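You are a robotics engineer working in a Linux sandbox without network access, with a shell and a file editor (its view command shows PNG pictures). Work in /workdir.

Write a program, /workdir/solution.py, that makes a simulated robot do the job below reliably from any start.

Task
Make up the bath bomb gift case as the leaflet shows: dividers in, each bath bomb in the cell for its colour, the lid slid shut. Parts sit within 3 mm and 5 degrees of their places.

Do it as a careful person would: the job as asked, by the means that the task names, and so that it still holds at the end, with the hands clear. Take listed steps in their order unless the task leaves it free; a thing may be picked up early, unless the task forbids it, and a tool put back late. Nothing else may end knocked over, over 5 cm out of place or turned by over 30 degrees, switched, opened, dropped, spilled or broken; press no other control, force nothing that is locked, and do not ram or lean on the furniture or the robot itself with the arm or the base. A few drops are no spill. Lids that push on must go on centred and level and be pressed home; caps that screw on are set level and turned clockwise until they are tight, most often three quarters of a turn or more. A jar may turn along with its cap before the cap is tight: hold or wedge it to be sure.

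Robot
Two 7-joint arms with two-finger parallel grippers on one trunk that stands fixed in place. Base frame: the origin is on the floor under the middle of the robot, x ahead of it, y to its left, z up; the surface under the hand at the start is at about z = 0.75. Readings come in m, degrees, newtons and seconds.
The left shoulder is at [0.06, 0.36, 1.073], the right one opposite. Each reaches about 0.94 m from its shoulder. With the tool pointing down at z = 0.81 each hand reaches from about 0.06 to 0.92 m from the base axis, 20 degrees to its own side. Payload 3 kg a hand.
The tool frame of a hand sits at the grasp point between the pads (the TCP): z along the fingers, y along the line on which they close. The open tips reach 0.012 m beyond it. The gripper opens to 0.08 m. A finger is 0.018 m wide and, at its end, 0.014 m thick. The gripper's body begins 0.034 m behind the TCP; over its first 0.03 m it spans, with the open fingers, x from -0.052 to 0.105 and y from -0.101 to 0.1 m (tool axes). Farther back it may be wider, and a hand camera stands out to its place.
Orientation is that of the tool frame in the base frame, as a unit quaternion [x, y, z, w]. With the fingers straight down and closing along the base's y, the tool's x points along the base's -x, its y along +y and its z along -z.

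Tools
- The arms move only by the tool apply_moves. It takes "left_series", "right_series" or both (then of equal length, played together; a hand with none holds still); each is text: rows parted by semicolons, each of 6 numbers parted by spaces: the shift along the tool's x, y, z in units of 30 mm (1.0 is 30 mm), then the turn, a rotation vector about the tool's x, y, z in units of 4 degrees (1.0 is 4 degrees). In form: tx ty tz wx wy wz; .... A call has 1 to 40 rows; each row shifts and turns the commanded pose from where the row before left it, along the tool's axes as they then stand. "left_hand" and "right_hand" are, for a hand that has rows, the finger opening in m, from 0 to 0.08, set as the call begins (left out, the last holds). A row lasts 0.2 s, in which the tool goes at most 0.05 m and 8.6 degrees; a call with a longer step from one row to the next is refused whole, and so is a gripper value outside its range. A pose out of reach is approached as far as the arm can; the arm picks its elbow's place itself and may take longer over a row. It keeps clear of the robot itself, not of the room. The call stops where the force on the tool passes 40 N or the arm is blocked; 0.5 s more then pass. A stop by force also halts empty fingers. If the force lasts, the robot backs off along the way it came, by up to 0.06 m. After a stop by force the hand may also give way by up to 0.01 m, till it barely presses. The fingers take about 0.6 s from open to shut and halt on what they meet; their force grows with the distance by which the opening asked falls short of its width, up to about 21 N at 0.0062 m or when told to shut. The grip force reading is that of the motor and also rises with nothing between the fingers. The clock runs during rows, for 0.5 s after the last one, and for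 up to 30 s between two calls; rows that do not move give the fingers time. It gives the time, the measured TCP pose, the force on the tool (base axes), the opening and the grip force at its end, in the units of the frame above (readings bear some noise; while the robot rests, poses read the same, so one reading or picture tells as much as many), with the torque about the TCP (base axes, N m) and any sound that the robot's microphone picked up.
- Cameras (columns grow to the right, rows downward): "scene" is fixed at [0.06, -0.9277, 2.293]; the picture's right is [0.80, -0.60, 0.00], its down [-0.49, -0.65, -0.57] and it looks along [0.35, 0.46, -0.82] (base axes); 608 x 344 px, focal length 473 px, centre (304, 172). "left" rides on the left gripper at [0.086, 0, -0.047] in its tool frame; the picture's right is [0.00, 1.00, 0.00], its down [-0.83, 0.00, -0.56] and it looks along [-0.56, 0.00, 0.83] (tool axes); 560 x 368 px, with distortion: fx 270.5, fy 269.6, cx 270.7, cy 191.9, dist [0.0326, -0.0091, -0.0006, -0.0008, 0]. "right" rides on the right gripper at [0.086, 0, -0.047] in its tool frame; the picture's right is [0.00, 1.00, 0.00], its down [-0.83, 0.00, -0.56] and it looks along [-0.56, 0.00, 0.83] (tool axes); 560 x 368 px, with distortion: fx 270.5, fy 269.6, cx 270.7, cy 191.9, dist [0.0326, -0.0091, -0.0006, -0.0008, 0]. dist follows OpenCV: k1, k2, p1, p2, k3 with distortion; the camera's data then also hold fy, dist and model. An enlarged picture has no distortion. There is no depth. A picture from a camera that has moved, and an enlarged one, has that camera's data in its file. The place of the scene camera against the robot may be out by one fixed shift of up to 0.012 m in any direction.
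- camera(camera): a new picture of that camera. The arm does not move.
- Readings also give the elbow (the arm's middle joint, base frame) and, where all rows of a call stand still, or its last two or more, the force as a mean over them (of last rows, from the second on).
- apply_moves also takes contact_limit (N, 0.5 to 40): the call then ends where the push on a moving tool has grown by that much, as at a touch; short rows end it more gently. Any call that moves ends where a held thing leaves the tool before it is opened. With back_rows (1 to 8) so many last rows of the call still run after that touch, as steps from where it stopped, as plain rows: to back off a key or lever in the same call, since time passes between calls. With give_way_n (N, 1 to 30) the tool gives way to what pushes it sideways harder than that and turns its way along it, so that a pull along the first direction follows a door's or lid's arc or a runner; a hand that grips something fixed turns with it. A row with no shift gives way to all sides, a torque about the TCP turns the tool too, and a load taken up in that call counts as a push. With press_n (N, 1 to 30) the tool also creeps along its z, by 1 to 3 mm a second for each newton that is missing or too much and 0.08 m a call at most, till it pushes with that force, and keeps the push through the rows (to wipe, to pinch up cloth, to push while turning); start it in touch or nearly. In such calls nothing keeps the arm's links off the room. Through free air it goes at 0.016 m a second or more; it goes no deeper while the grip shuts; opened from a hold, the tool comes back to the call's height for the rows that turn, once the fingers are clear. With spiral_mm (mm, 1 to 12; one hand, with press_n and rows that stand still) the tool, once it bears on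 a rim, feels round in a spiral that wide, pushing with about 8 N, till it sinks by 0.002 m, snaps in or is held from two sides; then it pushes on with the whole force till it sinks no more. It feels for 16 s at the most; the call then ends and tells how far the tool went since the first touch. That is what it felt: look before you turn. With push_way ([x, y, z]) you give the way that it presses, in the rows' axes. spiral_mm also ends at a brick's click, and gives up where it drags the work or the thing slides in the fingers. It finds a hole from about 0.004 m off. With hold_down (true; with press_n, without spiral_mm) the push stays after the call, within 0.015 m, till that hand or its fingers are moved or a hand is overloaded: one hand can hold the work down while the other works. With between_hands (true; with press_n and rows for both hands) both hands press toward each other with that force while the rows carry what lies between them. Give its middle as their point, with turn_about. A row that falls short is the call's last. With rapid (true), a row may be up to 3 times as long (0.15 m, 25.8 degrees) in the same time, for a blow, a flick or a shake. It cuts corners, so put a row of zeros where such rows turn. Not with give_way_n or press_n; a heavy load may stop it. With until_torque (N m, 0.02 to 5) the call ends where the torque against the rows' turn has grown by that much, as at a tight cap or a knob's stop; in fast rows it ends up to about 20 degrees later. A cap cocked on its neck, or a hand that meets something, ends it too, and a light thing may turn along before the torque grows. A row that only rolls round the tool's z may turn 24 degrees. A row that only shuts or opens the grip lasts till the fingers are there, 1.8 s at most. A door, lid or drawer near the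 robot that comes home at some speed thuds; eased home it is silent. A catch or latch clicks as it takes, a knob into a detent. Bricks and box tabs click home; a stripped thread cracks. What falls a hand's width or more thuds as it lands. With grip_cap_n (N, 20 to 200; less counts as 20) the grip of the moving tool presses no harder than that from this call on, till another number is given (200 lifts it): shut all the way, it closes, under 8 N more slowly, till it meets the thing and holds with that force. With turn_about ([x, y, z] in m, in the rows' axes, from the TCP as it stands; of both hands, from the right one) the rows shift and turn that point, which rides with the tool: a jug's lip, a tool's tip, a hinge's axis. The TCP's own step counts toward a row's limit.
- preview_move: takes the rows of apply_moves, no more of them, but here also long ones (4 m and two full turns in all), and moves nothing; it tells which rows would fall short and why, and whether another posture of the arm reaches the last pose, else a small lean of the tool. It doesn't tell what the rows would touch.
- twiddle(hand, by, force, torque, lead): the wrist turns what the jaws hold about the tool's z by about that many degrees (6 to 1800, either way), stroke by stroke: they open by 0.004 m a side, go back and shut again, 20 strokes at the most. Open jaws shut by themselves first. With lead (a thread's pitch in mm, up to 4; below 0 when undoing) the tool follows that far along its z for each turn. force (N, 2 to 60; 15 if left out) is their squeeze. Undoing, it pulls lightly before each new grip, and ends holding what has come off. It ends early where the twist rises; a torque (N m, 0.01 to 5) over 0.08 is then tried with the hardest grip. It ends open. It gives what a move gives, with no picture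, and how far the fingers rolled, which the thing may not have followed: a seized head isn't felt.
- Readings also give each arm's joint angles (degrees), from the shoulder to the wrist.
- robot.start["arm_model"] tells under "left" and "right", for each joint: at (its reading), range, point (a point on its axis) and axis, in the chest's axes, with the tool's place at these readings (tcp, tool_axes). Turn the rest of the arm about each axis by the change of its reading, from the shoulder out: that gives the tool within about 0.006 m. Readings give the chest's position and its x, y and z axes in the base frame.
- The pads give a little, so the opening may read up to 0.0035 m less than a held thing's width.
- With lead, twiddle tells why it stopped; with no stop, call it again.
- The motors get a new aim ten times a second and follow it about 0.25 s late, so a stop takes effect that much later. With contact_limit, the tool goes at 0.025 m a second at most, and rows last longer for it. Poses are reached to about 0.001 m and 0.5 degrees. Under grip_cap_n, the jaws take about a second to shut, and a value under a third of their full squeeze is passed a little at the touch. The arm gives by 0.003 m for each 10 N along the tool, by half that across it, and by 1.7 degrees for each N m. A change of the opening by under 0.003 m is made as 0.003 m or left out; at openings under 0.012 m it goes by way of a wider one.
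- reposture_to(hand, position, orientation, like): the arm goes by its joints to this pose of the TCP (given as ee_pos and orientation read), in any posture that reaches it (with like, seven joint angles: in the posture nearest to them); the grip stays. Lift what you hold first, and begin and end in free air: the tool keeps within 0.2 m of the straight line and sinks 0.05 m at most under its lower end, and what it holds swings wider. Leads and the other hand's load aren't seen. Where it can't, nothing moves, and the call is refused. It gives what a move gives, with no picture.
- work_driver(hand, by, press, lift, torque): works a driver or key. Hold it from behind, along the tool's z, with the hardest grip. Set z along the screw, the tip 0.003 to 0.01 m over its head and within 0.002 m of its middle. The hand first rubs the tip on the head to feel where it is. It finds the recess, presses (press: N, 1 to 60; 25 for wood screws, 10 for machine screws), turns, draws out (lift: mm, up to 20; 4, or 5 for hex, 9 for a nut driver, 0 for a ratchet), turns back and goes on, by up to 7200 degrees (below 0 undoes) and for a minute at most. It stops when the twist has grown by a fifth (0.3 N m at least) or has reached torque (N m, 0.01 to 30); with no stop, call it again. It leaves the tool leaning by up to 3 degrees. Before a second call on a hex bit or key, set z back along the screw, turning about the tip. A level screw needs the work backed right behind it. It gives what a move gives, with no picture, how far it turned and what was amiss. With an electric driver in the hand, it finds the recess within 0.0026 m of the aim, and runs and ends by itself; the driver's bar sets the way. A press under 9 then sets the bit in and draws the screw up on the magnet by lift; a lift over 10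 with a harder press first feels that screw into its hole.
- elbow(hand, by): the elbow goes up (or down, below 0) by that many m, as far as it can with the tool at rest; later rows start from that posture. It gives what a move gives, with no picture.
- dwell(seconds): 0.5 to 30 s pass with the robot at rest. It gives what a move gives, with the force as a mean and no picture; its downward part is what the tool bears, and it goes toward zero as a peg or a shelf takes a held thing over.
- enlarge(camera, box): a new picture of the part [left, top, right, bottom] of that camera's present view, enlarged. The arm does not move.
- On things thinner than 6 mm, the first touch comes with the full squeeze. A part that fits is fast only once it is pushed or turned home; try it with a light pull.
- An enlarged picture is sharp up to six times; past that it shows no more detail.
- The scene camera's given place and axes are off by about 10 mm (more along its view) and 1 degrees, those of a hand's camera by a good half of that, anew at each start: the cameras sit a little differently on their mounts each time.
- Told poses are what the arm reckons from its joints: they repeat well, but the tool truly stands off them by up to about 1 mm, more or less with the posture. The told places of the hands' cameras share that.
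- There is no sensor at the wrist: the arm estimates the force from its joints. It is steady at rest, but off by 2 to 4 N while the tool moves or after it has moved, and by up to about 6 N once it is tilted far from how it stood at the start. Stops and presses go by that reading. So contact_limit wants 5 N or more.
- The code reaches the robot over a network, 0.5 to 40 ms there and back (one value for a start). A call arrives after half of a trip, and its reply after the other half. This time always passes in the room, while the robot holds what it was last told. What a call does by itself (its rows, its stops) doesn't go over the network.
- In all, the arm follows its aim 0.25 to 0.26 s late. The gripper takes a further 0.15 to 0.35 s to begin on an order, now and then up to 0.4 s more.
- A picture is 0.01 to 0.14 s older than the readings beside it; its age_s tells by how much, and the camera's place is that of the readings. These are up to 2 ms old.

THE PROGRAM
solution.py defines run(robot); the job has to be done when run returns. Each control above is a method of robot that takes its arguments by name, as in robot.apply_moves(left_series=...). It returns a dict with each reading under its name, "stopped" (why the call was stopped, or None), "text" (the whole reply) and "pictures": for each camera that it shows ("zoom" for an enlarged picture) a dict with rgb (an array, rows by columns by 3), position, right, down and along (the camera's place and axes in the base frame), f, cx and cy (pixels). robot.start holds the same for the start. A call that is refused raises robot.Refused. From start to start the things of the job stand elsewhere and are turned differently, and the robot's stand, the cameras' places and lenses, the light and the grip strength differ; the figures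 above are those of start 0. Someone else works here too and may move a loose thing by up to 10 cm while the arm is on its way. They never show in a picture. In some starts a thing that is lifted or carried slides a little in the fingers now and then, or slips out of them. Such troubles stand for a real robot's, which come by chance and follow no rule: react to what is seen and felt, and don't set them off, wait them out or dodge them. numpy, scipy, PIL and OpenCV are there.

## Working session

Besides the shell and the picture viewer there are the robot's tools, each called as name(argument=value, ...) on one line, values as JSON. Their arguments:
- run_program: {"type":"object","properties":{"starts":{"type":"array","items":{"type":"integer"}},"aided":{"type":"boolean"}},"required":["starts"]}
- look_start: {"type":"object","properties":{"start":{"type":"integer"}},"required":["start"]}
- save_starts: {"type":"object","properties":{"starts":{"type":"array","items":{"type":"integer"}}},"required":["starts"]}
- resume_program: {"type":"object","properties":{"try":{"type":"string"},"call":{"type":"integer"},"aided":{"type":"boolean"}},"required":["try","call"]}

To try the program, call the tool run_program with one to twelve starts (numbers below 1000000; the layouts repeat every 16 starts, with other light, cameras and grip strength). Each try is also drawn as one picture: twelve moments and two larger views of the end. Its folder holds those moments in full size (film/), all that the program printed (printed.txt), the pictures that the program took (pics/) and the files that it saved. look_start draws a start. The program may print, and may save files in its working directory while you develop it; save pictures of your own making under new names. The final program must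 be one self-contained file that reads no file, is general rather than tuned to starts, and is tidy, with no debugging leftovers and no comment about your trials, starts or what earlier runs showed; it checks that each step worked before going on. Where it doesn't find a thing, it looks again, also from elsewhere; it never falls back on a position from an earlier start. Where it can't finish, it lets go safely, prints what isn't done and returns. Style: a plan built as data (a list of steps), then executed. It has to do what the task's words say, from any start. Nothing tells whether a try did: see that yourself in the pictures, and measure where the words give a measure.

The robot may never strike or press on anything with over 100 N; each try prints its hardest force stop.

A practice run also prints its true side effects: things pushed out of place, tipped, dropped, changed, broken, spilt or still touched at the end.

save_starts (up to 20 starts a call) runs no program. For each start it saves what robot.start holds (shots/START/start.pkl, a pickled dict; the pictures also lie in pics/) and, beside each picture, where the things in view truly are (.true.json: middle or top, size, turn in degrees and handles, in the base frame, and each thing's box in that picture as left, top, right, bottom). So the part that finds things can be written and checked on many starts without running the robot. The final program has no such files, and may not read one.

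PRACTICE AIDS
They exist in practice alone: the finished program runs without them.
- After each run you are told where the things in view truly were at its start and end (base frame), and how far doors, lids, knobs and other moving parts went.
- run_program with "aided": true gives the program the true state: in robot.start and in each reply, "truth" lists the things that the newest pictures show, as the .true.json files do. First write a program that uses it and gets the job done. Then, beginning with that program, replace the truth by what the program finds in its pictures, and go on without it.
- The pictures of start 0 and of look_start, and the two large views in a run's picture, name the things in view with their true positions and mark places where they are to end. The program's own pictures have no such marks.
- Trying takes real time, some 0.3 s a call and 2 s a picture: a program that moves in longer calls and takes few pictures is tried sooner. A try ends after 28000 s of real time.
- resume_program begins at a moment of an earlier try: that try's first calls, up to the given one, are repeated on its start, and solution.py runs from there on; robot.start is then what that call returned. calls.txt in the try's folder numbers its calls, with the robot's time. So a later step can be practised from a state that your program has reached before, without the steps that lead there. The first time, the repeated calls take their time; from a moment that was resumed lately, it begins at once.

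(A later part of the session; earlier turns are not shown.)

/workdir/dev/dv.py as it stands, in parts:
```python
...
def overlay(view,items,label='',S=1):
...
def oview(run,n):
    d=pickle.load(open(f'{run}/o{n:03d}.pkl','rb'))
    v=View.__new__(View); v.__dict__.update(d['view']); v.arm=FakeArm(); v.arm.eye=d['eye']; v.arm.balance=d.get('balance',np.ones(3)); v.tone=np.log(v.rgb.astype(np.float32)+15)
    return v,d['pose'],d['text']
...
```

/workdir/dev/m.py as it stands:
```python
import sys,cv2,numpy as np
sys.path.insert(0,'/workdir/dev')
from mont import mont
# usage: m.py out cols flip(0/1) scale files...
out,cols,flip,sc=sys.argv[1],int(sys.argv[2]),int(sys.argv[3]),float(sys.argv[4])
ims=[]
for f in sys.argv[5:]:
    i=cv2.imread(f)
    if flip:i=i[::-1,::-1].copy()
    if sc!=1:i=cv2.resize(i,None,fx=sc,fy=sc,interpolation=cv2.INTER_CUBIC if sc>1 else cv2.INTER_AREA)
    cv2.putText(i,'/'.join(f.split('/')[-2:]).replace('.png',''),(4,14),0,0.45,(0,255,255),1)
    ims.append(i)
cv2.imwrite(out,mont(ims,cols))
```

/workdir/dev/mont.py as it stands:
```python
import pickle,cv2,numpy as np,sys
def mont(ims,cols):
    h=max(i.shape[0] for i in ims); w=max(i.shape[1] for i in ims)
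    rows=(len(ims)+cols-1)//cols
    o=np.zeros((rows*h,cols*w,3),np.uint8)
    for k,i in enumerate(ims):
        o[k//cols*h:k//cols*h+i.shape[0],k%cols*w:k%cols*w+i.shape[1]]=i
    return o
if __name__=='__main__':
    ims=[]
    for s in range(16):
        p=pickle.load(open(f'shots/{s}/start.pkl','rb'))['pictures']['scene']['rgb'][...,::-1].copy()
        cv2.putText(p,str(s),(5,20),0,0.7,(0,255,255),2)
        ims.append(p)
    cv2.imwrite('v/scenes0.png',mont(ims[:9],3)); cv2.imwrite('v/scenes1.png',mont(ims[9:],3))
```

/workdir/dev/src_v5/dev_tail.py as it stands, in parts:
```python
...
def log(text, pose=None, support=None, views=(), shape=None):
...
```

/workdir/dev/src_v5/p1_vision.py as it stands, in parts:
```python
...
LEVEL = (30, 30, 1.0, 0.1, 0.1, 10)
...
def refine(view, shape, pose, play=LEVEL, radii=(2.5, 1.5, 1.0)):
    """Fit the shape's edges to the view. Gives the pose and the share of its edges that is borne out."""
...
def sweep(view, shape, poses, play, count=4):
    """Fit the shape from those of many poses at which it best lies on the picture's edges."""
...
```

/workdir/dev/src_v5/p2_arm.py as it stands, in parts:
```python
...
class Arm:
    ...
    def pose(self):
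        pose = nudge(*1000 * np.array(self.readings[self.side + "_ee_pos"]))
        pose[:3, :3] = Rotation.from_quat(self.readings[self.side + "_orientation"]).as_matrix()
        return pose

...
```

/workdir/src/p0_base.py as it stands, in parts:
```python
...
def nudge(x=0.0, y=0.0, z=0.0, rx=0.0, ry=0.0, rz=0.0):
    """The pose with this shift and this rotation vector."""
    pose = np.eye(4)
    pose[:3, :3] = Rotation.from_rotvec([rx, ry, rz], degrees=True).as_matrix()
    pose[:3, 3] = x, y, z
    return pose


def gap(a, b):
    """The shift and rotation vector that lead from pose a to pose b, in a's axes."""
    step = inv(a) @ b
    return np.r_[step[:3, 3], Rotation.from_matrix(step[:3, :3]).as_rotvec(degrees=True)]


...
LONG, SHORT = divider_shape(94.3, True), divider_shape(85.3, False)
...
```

```bash
cd /workdir/runs/041_start96; python3 ../../dev/m.py ../../v/a.png 2 0 2 o032.jpg o036.jpg o041.jpg o040.jpg; sed -n '/near long/,/right short/p' log.txt | grep -v align | cut -c1-170
```

```text
===== fit the near long divider
   mv r t=119.7 n=8 [ 449.7 -429.7 1080.7] yaw -0.2 F [-0.3, 0.5, 0.6] open 80.0 0.0  
   mv l t=122.4 n=10 [683.2 201.7 856.6] yaw -90.0 F [-2.1, 1.2, -0.3] open 10.9 0.0  
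divider [ 1.3  0.5 -0.2 -0.  -0.   0. ] [735.17 165.43 785.79] yaw -0.08 sup 0.92  #024
   mv r t=124.7 n=8 [ 525.2 -261.1 1048.4] yaw 45.0 F [-0.5, -0.5, -0.1] open 80.0 0.1  
   mv l t=126.2 n=5 [735.7 186.9 802.3] yaw -90.4 F [-0.1, -0.3, 0.1] open 10.9 0.1  
   mv l t=127.7 n=5 [735.4 186.4 802.2] yaw -90.3 F [-2.5, -1.1, -0.9] open 10.9 0.0  
   mv l t=130.1 n=9 [736.1 186.1 771.6] yaw -90.3 F [-1.8, -0.4, 0.1] open 10.9 0.1  
   mv l t=132.0 n=5 [736.1 186.1 771.5] yaw -90.3 F [-1.7, -0.3, -0.1] open 3.5 43.4  
   mv l t=134.7 n=11 [734.7 186.  890.8] yaw -90.3 F [-0.2, 1.0, -1.3] open 3.5 42.7  
held [ 0.48 -0.21  0.78  0.11 -0.   -0.1 ] [734.28 165.33 905.26] yaw -0.55 sup 0.85  #025
   mv l t=137.8 n=13 [646.3 -91.4 888. ] yaw -89.8 F [-0.4, 2.3, -1.4] open 3.5 42.9  
watch [ 0.2 -0.1] 0.68 [ 646.73 -112.64  902.88] yaw 0.05 sup 0.68  #026
see_case [ 674.44 -113.19  749.83] yaw 0.07 sup 0.98  #027
   mv l t=139.9 n=4 [646.2 -91.8 836.2] yaw -89.9 F [-1.3, 0.4, 0.1] open 3.5 43.3  
watch [-1.  -0.4] 0.60 [ 646.7  -112.62  850.24] yaw -0.06 sup 0.61  #028
see_case [ 674.27 -113.21  749.7 ] yaw 0.05 sup 0.98  #029
   mv l t=142.0 n=5 [645.8 -92.1 836. ] yaw -89.8 F [-1.5, 0.5, -0.5] open 3.5 42.9  
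   mv l t=143.5 n=5 [645.8 -92.7 836.1] yaw -89.8 F [-2.6, -0.6, -0.7] open 3.5 43.6  
watch [-1.1 -0.8] 0.61 [ 646.6  -113.94  850.  ] yaw 0.02 sup 0.63  #030
   mv l t=146.6 n=11 [645.6 -92.9 807.2] yaw -89.8 F [-1.2, 0.8, 1.3] open 3.5 43.1  
   mv l t=148.1 n=5 [646.  -92.6 807.2] yaw -89.8 F [-1.1, 1.5, -1.0] open 3.5 42.5  
   mv l t=152.0 n=17 [645.4 -92.8 796.6] yaw -89.8 F [-2.3, 0.9, 0.3] open 3.5 43.0  
   mv l t=154.3 n=9 [645.9 -92.8 782.1] yaw -89.8 F [-1.4, 1.6, 1.6] open 3.5 43.1  
   mv l t=156.0 n=4 [645.9 -92.8 782.1] yaw -89.8 F [-1.4, 1.6, 1.9] open 11.3 0.2  
   mv l t=157.3 n=4 [646.  -92.2 822.5] yaw -89.8 F [-1.4, 0.1, -1.4] open 11.3 0.0  
   mv l t=159.8 n=10 [625.5 -94.2 923.2] yaw -44.8 F [-2.0, -0.2, -1.8] open 0.0 33.7  
see_case [ 673.78 -113.05  749.99] yaw 0.11 sup 0.98  #031
in case [0.3 0.6] [ 645.47 -113.03  787.43] yaw -0.05 sup 0.79  #032
===== fit the right short divider
```

View /workdir/v/a.png

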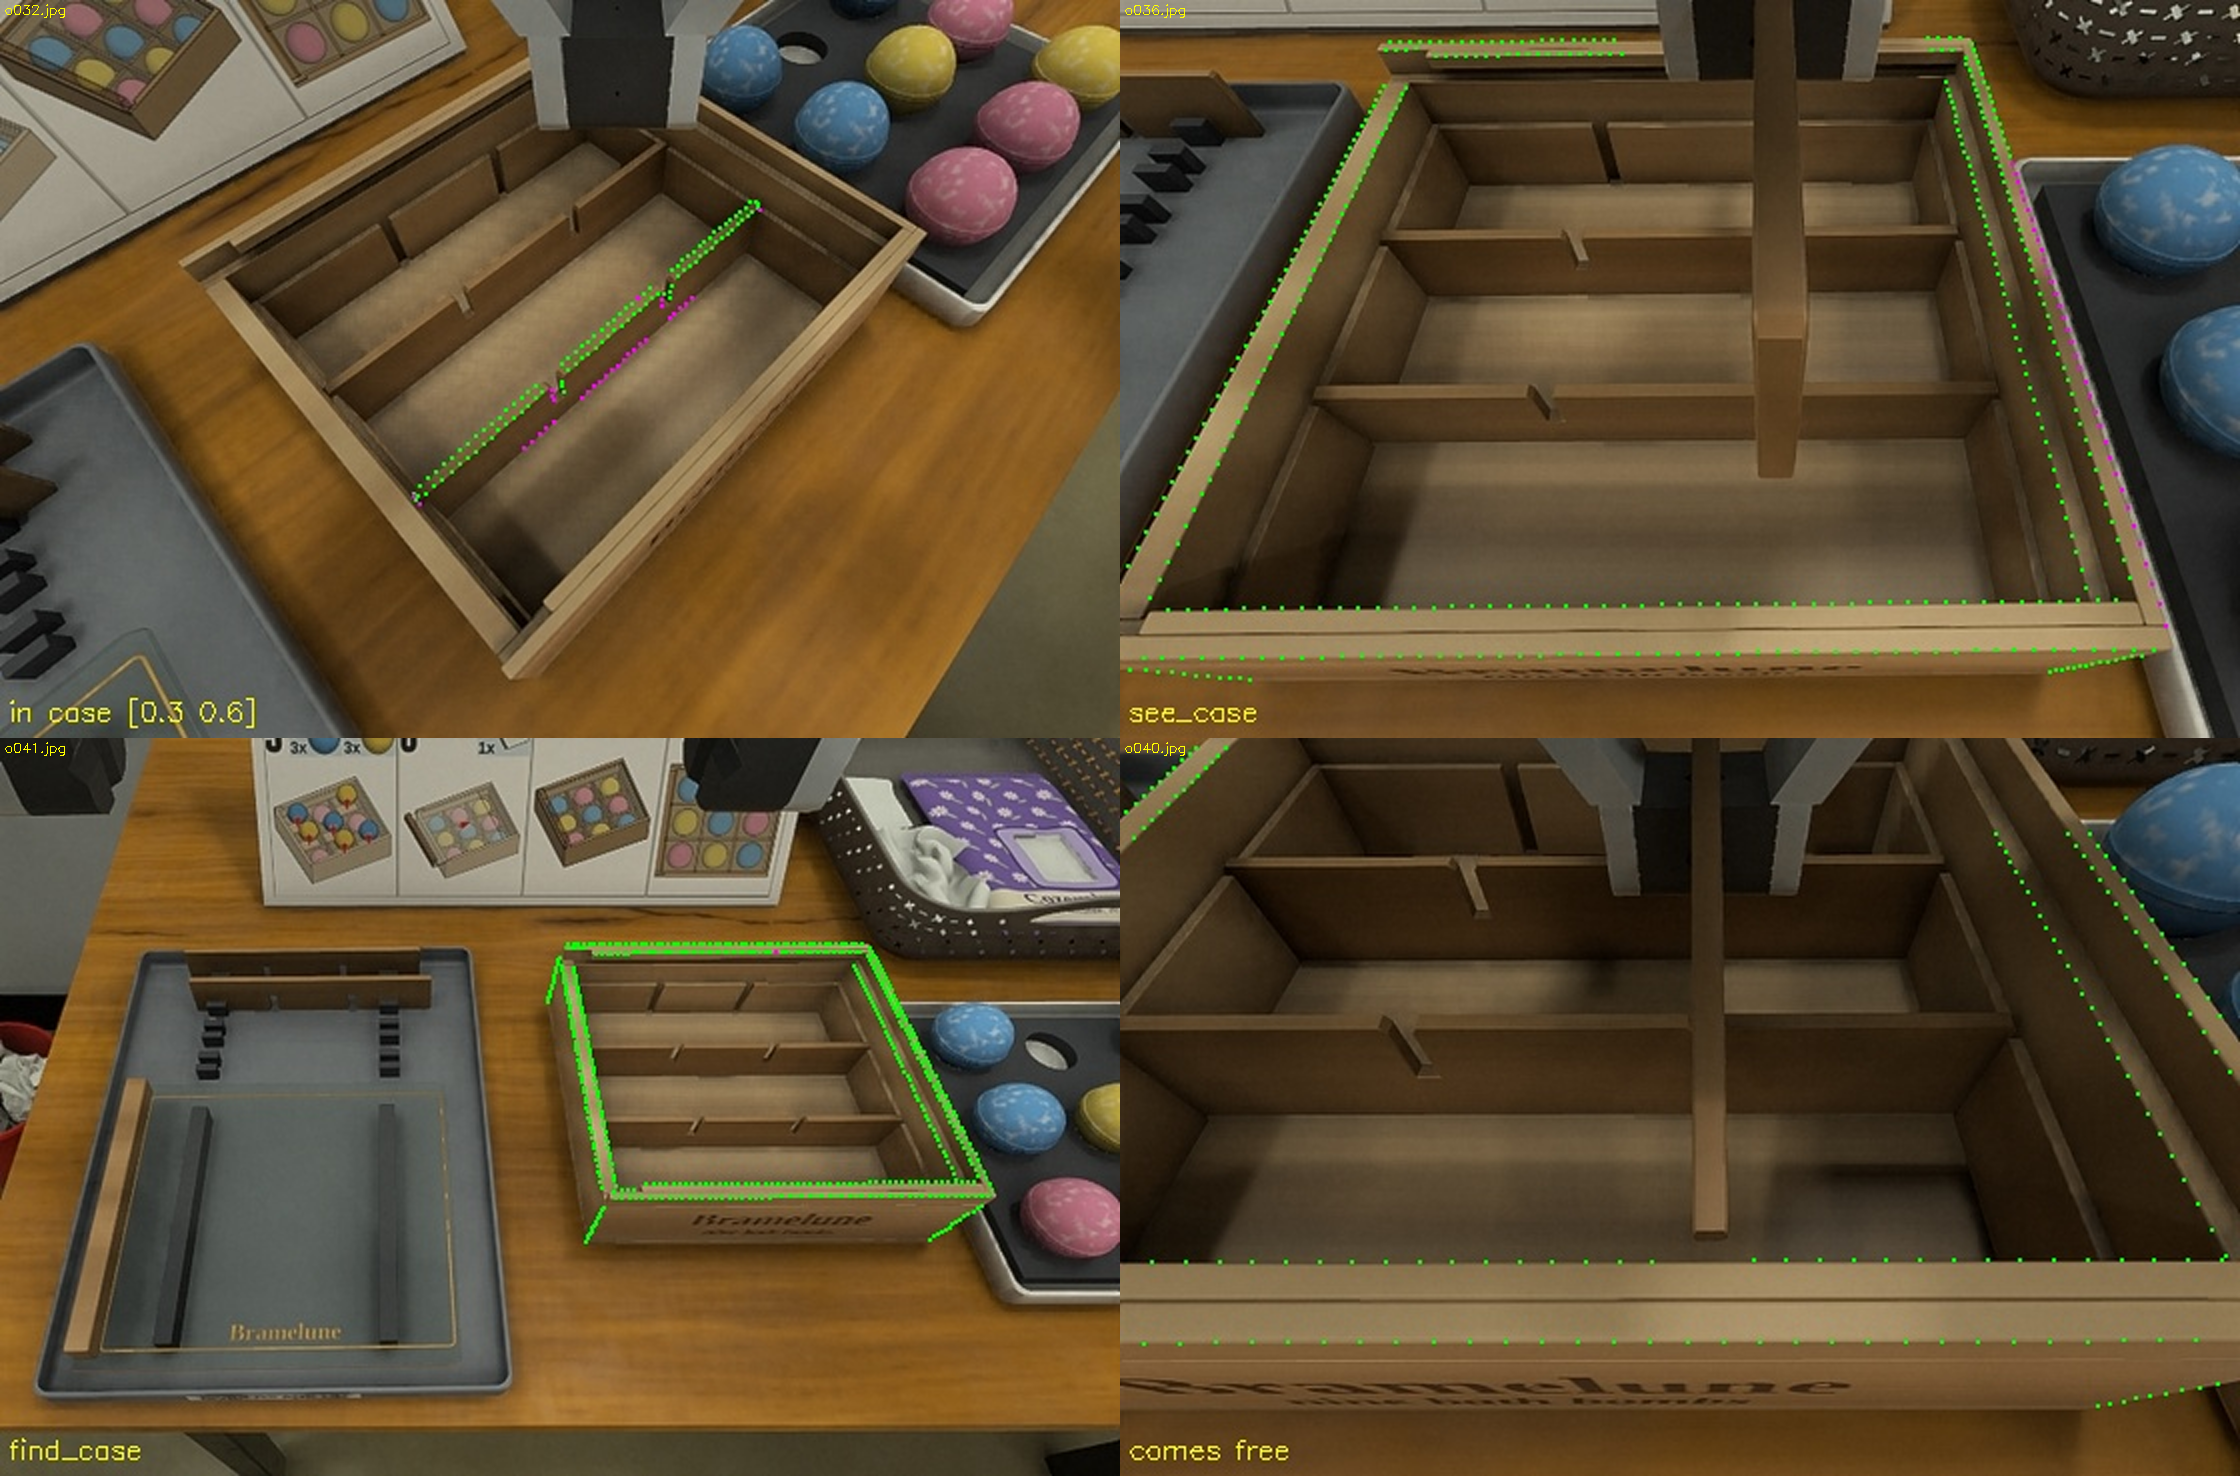

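```bash
cd /workdir/runs/041_start96; python3 ../../dev/m.py ../../v/a.png 2 0 2 o033.jpg o044.jpg o050.jpg o061.jpg; cat ../../dev/dv.py
```

```text
import sys,glob,pickle,time,json
sys.path.insert(0,'/workdir/dev')
from mont import mont
for f in ('p0_base','p1_vision'): exec(open(f'/workdir/src/{f}.py').read())
np.set_printoptions(suppress=True,linewidth=200,precision=2)
class FakeArm:
    def __init__(s,opening=80): s.eye=np.eye(4); s.opening=opening; s.mount=nudge(86, 0, -47.5) @ nudge(ry=-34.2) @ nudge(rz=90)
RUNS=sorted(glob.glob('/workdir/runs/01[01]_start*'),key=lambda r:int(r.split('start')[1]))
def getview(run,name,arm): return View(pickle.load(open(f'{run}/{name}.pkl','rb'))['pic'],arm)
def truth(run,name):
    T=[t for t in pickle.load(open(run+'/truth.pkl','rb')).values() if name in t['name']]
    return sorted(T,key=lambda t:t['centre'][0])
def tpose(t,z): return nudge(t['centre'][0]*1e3,t['centre'][1]*1e3,z,rz=t['yaw']+90)
def overlay(view,items,label='',S=1):
    im=cv2.resize(view.rgb[...,::-1].copy(),None,fx=S,fy=S,interpolation=cv2.INTER_CUBIC)
    for shape,pose in items:
        w,hit,n,sc,ok=view.edges(shape,pose,1.0)
        u=view.project(carry(pose,shape.points[w]))[0]
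        good=(ok>0.5)&(norm(u-hit,axis=1)<np.maximum(0.6*sc,0.8))
        for p,g in zip(np.round((u+.5)*S-.5).astype(int),good):
            im[max(p[1],0):p[1]+1+(int(S>1)),max(p[0],0):p[0]+1+(int(S>1))]=(0,255,0) if g else (255,0,255)
    im=im[::-1,::-1].copy(); cv2.putText(im,label,(4,14),0,0.45,(0,255,255),1); return im
def oview(run,n):
    d=pickle.load(open(f'{run}/o{n:03d}.pkl','rb'))
    v=View.__new__(View); v.__dict__.update(d['view']); v.arm=FakeArm(); v.arm.eye=d['eye']; v.arm.balance=d.get('balance',np.ones(3)); v.tone=np.log(v.rgb.astype(np.float32)+15)
    return v,d['pose'],d['text']
def ortho(v,pose,f,us,vs):
    U,V=np.meshgrid(us,vs); P=carry(pose,f(U,V)); px=v.project(P)[0].astype(np.float32)
    return cv2.remap(v.rgb[...,::-1].copy(),px,None,cv2.INTER_CUBIC)
def pview(run,name,eye=None,balance=(1,1,1),opening=80):
    d=json.load(open(f'{run}/pics/{name}.json')); d['rgb']=cv2.imread(f'{run}/pics/{name}.png')[...,::-1].copy()
    a=FakeArm(opening); a.balance=np.array(balance,float)
    if eye is not None: a.eye=eye
    return View(d,a)
```

View /workdir/v/a.png

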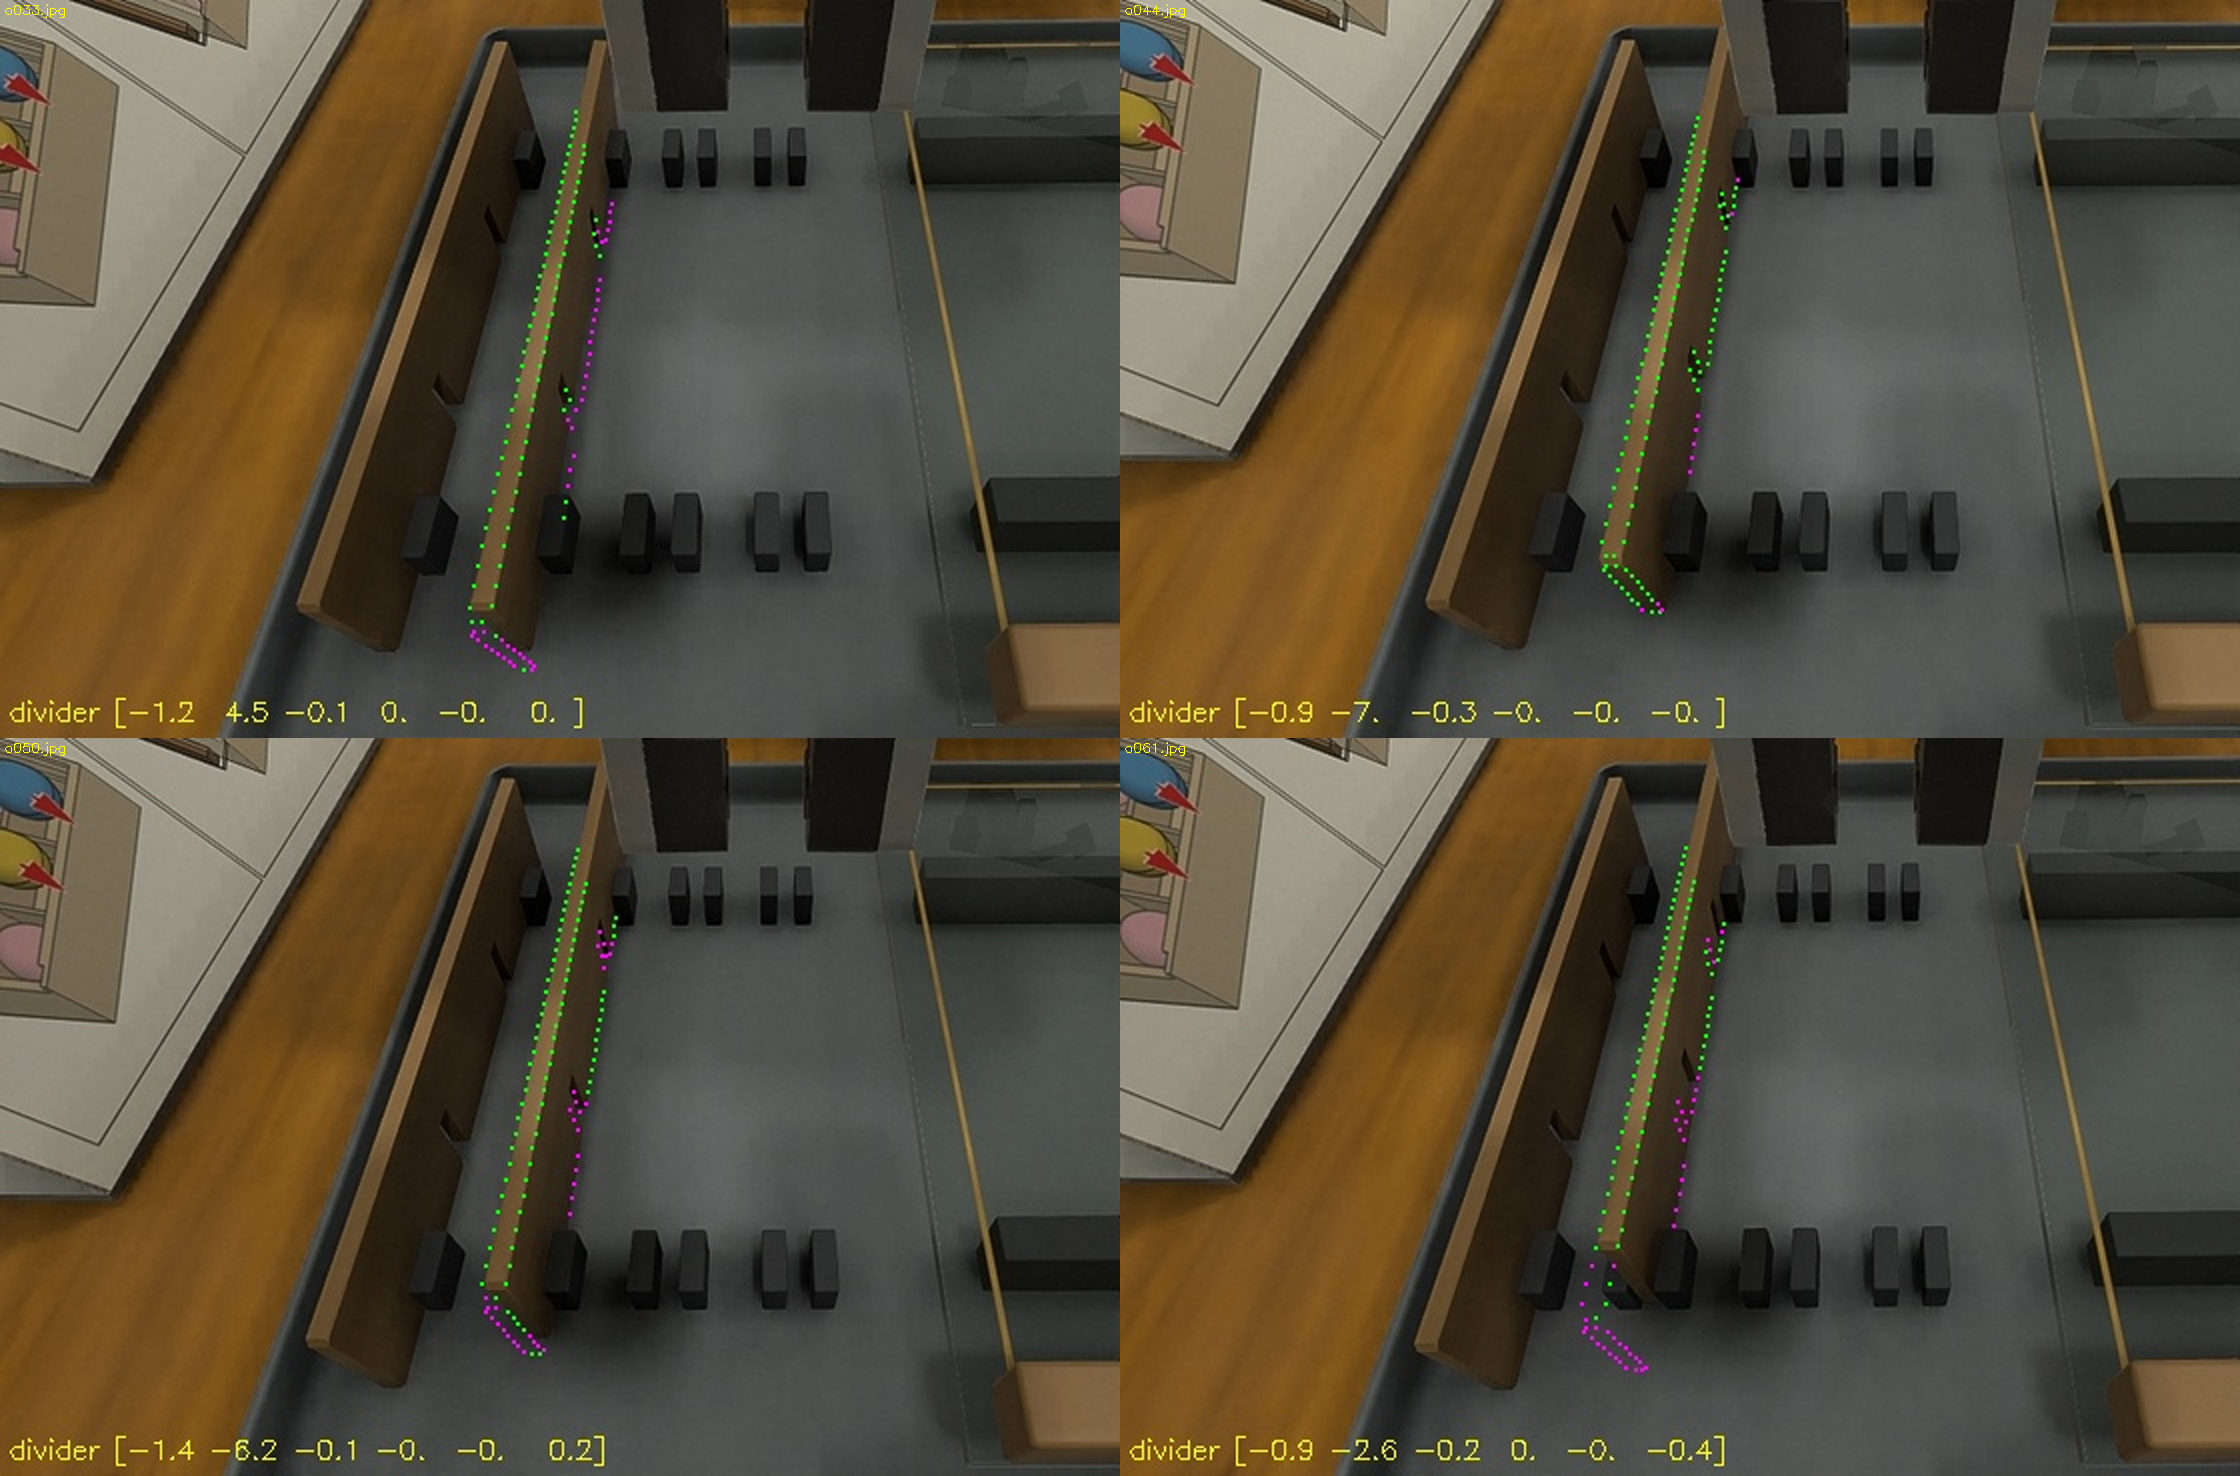

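```bash
cd /workdir; cat > dev/t_len.py <<'E'
exec(open('/workdir/dev/dv.py').read())
import re,os
from multiprocessing import Pool
cv2.setNumThreads(1)
items=[]
for r in sorted(glob.glob('/workdir/runs/0[2-9]*_start*')):
    if not os.path.exists(r+'/log.txt'): continue
    kind=None
    for l in open(r+'/log.txt'):
        if l.startswith('====='): kind='long' if 'long' in l else 'short'
        m=re.match(r'divider \[.*sup ([\d.]+)\s+#(\d+)',l)
        if m: items.append((r,int(m.group(2)),kind,float(m.group(1))))
print(len(items))
def f(it):
    r,n,kind,sup=it
    try: v,pose,text=oview(r,n)
    except Exception as e: return None
    shape=LONG if kind=='long' else SHORT
    t=time.process_time()
    ys=np.arange(-30,30.1,1.5)
    fits=[refine(v,shape,pose@nudge(y=y),LEVEL,(1.5,1,1)) for y in ys]
    t1=time.process_time()-t
    b=max(fits,key=lambda f:f[1])
    second=max(s for p,s in fits if abs(gap(b[0],p)[1])>1.5)
    t=time.process_time()
    c=sweep(v,shape,[pose@nudge(y=y) for y in range(-30,31)],LEVEL)
    t2=time.process_time()-t
    return r[-14:],n,kind,sup,b[1],gap(pose,b[0])[1],second,c[1],gap(pose,c[0])[1],t1,t2
with Pool(os.cpu_count()) as p: R=[x for x in p.map(f,items) if x]
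pickle.dump(R,open('/workdir/dev/t_len.pkl','wb'))
A=np.array([x[3:] for x in R])
print('pct',np.percentile(A,[0,1,5,50,95,100],axis=0).round(2))
print('margin',np.percentile(A[:,1]-A[:,3],[0,1,5,50]))
for x in R:
    if abs(x[5])>0.5 or abs(x[8]-x[5])>0.5 or x[4]<0.8: print(x[:3],np.round(x[3:],2))
E
nproc; time python3 dev/t_len.py
```

```text
2
542
pct [[  0.19   0.24 -28.08   0.19   0.23 -29.16   0.48   0.06]
 [  0.26   0.34 -19.31   0.32   0.31 -21.81   0.5    0.06]
 [  0.75   0.73  -0.1    0.69   0.73  -0.09   0.52   0.06]
 [  0.84   0.85  -0.02   0.77   0.85  -0.02   0.57   0.07]
 [  0.91   0.91   2.33   0.82   0.91   1.39   0.62   0.07]
 [  0.94   0.95  21.67   0.86   0.95  21.44   0.65   0.08]]
margin [0.   0.   0.02 0.08]
('ns/021_start34', 13, 'long') [0.78 0.77 0.01 0.69 0.77 0.01 0.57 0.07]
('ns/021_start34', 14, 'long') [0.79 0.79 0.01 0.68 0.79 0.01 0.56 0.07]
('ns/021_start34', 20, 'long') [ 0.71  0.77 -2.07  0.7   0.77 -2.07  0.55  0.06]
('ns/021_start34', 27, 'short') [ 0.65  0.71 18.43  0.71  0.68 18.31  0.58  0.07]
('ns/021_start34', 33, 'short') [  0.26   0.33 -13.19   0.31   0.32 -12.92   0.59   0.07]
('ns/021_start34', 36, 'short') [  0.19   0.35 -15.63   0.32   0.31 -26.55   0.58   0.06]
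('ns/021_start34', 39, 'short') [  0.22   0.34 -19.16   0.33   0.3  -22.19   0.57   0.06]
('ns/021_start34', 42, 'short') [  0.26   0.33 -18.46   0.32   0.33 -18.88   0.57   0.06]
('ns/021_start39', 13, 'long') [ 0.8   0.8  -0.04  0.71  0.8  -0.04  0.56  0.07]
('ns/022_start34', 15, 'long') [ 0.79  0.8  -0.06  0.7   0.79 -0.01  0.57  0.07]
('ns/022_start41', 15, 'long') [0.19 0.24 2.39 0.19 0.23 1.46 0.58 0.07]
('ns/022_start45', 13, 'long') [0.79 0.79 0.01 0.7  0.79 0.01 0.55 0.07]
('ns/022_start45', 21, 'long') [0.8  0.8  0.   0.69 0.8  0.   0.56 0.07]
('ns/022_start47', 15, 'long') [ 0.78  0.77 -0.08  0.72  0.77 -0.08  0.58  0.07]
('ns/022_start47', 25, 'long') [0.79 0.79 0.01 0.74 0.79 0.01 0.59 0.07]
('ns/025_start16', 29, 'long') [ 0.81  0.83 -2.11  0.82  0.83 -2.11  0.56  0.07]
('ns/025_start16', 30, 'long') [ 0.8   0.79 -0.05  0.77  0.78 -0.05  0.57  0.07]
('ns/025_start17', 14, 'long') [ 0.8   0.8  -0.02  0.75  0.8  -0.02  0.52  0.06]
('ns/025_start20', 21, 'long') [ 0.71  0.71 -0.31  0.71  0.71  0.01  0.55  0.07]
('ns/025_start20', 27, 'short') [ 0.66  0.72 21.44  0.71  0.72 21.44  0.59  0.07]
('ns/025_start26', 40, 'short') [ 0.69  0.73 20.29  0.72  0.73 19.49  0.62  0.07]
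('ns/025_start31', 21, 'long') [0.78 0.8  0.07 0.69 0.8  0.07 0.61 0.07]
('ns/025_start31', 26, 'long') [0.78 0.79 0.08 0.76 0.79 0.08 0.58 0.07]
('ns/025_start31', 48, 'long') [0.79 0.79 0.09 0.71 0.79 0.09 0.54 0.06]
('ns/027_start34', 14, 'long') [ 0.76  0.77 -0.    0.7   0.77 -0.    0.53  0.07]
('ns/027_start34', 15, 'long') [ 0.79  0.78 -0.04  0.69  0.78 -0.04  0.52  0.06]
('ns/028_start63', 21, 'long') [ 0.71  0.71  1.18  0.68  0.71 -0.04  0.55  0.07]
('ns/028_start64', 14, 'long') [ 0.82  0.8  -0.01  0.77  0.8  -0.01  0.56  0.06]
('ns/028_start64', 15, 'long') [ 0.77  0.78 -0.04  0.72  0.78 -0.04  0.53  0.06]
('ns/028_start64', 21, 'long') [ 0.81  0.8  -0.01  0.72  0.8  -0.01  0.55  0.07]
('ns/030_start78', 14, 'long') [ 0.79  0.8  -0.03  0.68  0.79 -0.03  0.57  0.07]
('ns/030_start80', 21, 'long') [ 0.73  0.73 -0.04  0.7   0.73 -0.04  0.53  0.07]
('ns/030_start80', 33, 'short') [ 0.69  0.72 21.67  0.71  0.71 19.83  0.56  0.07]
('ns/032_start71', 3, 'short') [0.79 0.72 9.01 0.71 0.72 9.01 0.57 0.07]
('ns/032_start71', 10, 'short') [0.82 0.74 8.97 0.7  0.74 8.97 0.57 0.07]
('ns/032_start71', 17, 'short') [0.82 0.73 8.96 0.69 0.73 8.96 0.56 0.07]
('ns/032_start71', 24, 'short') [0.82 0.75 8.96 0.69 0.75 8.96 0.58 0.07]
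('ns/032_start71', 31, 'short') [0.82 0.76 8.95 0.71 0.76 8.95 0.57 0.07]
('ns/032_start71', 38, 'short') [0.82 0.73 8.96 0.71 0.73 8.96 0.56 0.07]
('ns/032_start71', 45, 'short') [0.82 0.74 8.93 0.68 0.74 8.93 0.56 0.07]
('ns/032_start71', 52, 'short') [0.81 0.74 8.95 0.69 0.74 8.95 0.57 0.07]
('ns/033_start71', 3, 'short') [0.79 0.71 8.57 0.71 0.71 9.02 0.58 0.07]
('ns/033_start71', 7, 'short') [0.81 0.74 8.95 0.7  0.74 8.95 0.57 0.07]
('ns/033_start71', 11, 'short') [0.82 0.73 8.97 0.72 0.73 8.97 0.58 0.07]
('ns/033_start71', 15, 'short') [0.82 0.72 8.95 0.68 0.72 8.95 0.57 0.07]
('ns/033_start71', 19, 'short') [0.82 0.74 8.95 0.71 0.74 8.95 0.59 0.07]
('ns/033_start71', 23, 'short') [0.82 0.72 8.97 0.7  0.72 8.97 0.58 0.07]
('ns/033_start71', 27, 'short') [0.81 0.75 8.95 0.7  0.75 8.95 0.58 0.07]
('ns/033_start71', 31, 'short') [0.82 0.72 8.96 0.69 0.72 8.96 0.59 0.07]
('ns/034_start71', 3, 'long') [ 0.79  0.79 -0.    0.73  0.79 -0.    0.57  0.07]
('ns/034_start71', 13, 'long') [  0.29   0.36 -25.09   0.35   0.35 -28.65   0.62   0.07]
('ns/034_start71', 19, 'long') [  0.26   0.37 -28.08   0.32   0.3  -29.16   0.6    0.07]
('ns/034_start71', 25, 'long') [  0.31   0.35 -24.07   0.35   0.36 -13.23   0.61   0.07]
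('ns/034_start71', 31, 'long') [  0.26   0.31 -21.5    0.3    0.3  -22.83   0.55   0.07]
('ns/035_start71', 3, 'long') [0.79 0.79 0.02 0.71 0.79 0.02 0.57 0.07]
('ns/035_start71', 10, 'short') [0.75 0.75 0.03 0.74 0.75 0.03 0.6  0.07]
('ns/036_start81', 31, 'long') [  0.27   0.33 -19.16   0.31   0.31 -18.34   0.55   0.06]
('ns/036_start81', 37, 'long') [  0.3    0.35 -19.41   0.34   0.31 -15.36   0.55   0.06]
('ns/036_start81', 43, 'long') [  0.26   0.33 -21.25   0.33   0.33 -21.25   0.53   0.06]
('ns/036_start81', 49, 'long') [  0.31   0.35 -11.52   0.34   0.33 -22.24   0.54   0.06]
('ns/040_start71', 3, 'short') [ 0.8   0.73 10.37  0.72  0.73  9.56  0.6   0.08]
('ns/040_start71', 10, 'short') [0.82 0.74 8.95 0.69 0.74 8.95 0.57 0.07]
('ns/040_start71', 14, 'short') [0.82 0.73 8.95 0.72 0.73 8.95 0.58 0.07]
('ns/040_start71', 21, 'short') [0.82 0.73 8.95 0.72 0.73 8.95 0.6  0.07]
('ns/040_start71', 28, 'short') [0.82 0.73 8.96 0.7  0.73 8.96 0.56 0.07]
('ns/040_start71', 35, 'short') [0.82 0.74 8.96 0.68 0.74 8.96 0.57 0.07]
('ns/040_start71', 50, 'short') [ 0.72  0.73 19.45  0.73  0.73 19.45  0.58  0.07]
('ns/041_start94', 15, 'long') [ 0.8   0.79 -0.03  0.74  0.79 -0.03  0.56  0.07]
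('ns/041_start94', 24, 'long') [ 0.81  0.8  -0.02  0.74  0.8  -0.01  0.55  0.07]
('ns/041_start96', 33, 'short') [ 0.7   0.73 -3.4   0.71  0.73 -3.4   0.61  0.07]
('ns/041_start96', 50, 'short') [ 0.75  0.91 -3.59  0.83  0.91 -3.59  0.62  0.07]
('ns/041_start96', 61, 'short') [  0.68   0.91 -14.73   0.81   0.91 -14.73   0.63   0.08]
('ns/041_start96', 72, 'short') [  0.68   0.93 -14.67   0.86   0.93 -14.68   0.65   0.07]
('ns/041_start96', 73, 'short') [  0.7    0.9  -15.35   0.83   0.9  -15.35   0.64   0.07]
real	2m56.700s
user	5m47.750s
sys	0m1.676s
```

```bash
cd /workdir; cat > dev/t_len2.py <<'E'
exec(open('/workdir/dev/dv.py').read())
cases=[('025_start20',27,SHORT),('025_start26',40,SHORT),('030_start80',33,SHORT),('041_start96',33,SHORT),('025_start20',21,LONG),('028_start63',21,LONG),('032_start71',10,SHORT),('025_start16',29,LONG),('040_start71',50,SHORT)]
ims=[]
for r,n,shape in cases:
    v,pose,text=oview('/workdir/runs/'+r,n)
    play=(30,30,1,0.1,3,10)
    c=sweep(v,shape,[pose@nudge(y=y,ry=ry) for y in range(-30,31) for ry in (-4,-2,0,2,4)],play)
    print(r,n,text,refine(v,shape,pose)[1].round(2),gap(pose,c[0]).round(2),c[1].round(2))
    ims.append(overlay(v,[(shape,c[0])],r)[:,50:420])
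cv2.imwrite('/workdir/v/a.png',cv2.resize(np.vstack([np.hstack(ims[i:i+3]) for i in (0,3,6)]),None,fx=1.6,fy=1.6,interpolation=cv2.INTER_CUBIC))
E
python3 dev/t_len2.py
```

```text
025_start20 27 divider [-5.   1.6 -0.   0.  -0.  -0. ] 0.67 [-0.03 22.97  0.05  0.    2.92  0.01] 0.73
025_start26 40 divider [-3.2  0.2  0.1 -0.   0.   0.1] 0.7 [-0.05 22.42  0.13 -0.    3.83  0.01] 0.76
030_start80 33 divider [-2.2 -0.4 -0.1  0.  -0.  -0.1] 0.7 [ 0.09 -0.56 -0.18 -0.   -5.01  0.06] 0.94
041_start96 33 divider [-1.2  4.5 -0.1  0.  -0.   0. ] 0.68 [ 0.02 -3.68 -0.07 -0.   -4.06 -0.02] 0.92
025_start20 21 divider [-2.7  3.1 -0.   0.   0.   0.1] 0.73 [ 0.09 -2.4  -0.18 -0.   -5.01  0.02] 0.92
028_start63 21 divider [-3.1  0.1 -0.1  0.  -0.   0. ] 0.71 [ 0.06 -0.02 -0.17  0.   -2.21 -0.01] 0.73
032_start71 10 divider [ 1.5 -2.6 -0.2 -0.  -0.   0.1] 0.63 [ 0.03  8.96 -0.1  -0.   -0.19 -0.01] 0.75
025_start16 29 divider [ 2.4  1.2 -0.4  0.  -0.   0.2] 0.82 [ 0.09 -2.15 -0.33 -0.   -0.54 -0.05] 0.8
040_start71 50 divider [ 3.2 -1.2  0.  -0.   0.  -0.5] 0.72 [-0.04  0.42  0.1  -0.    4.06  0.04] 0.76
```

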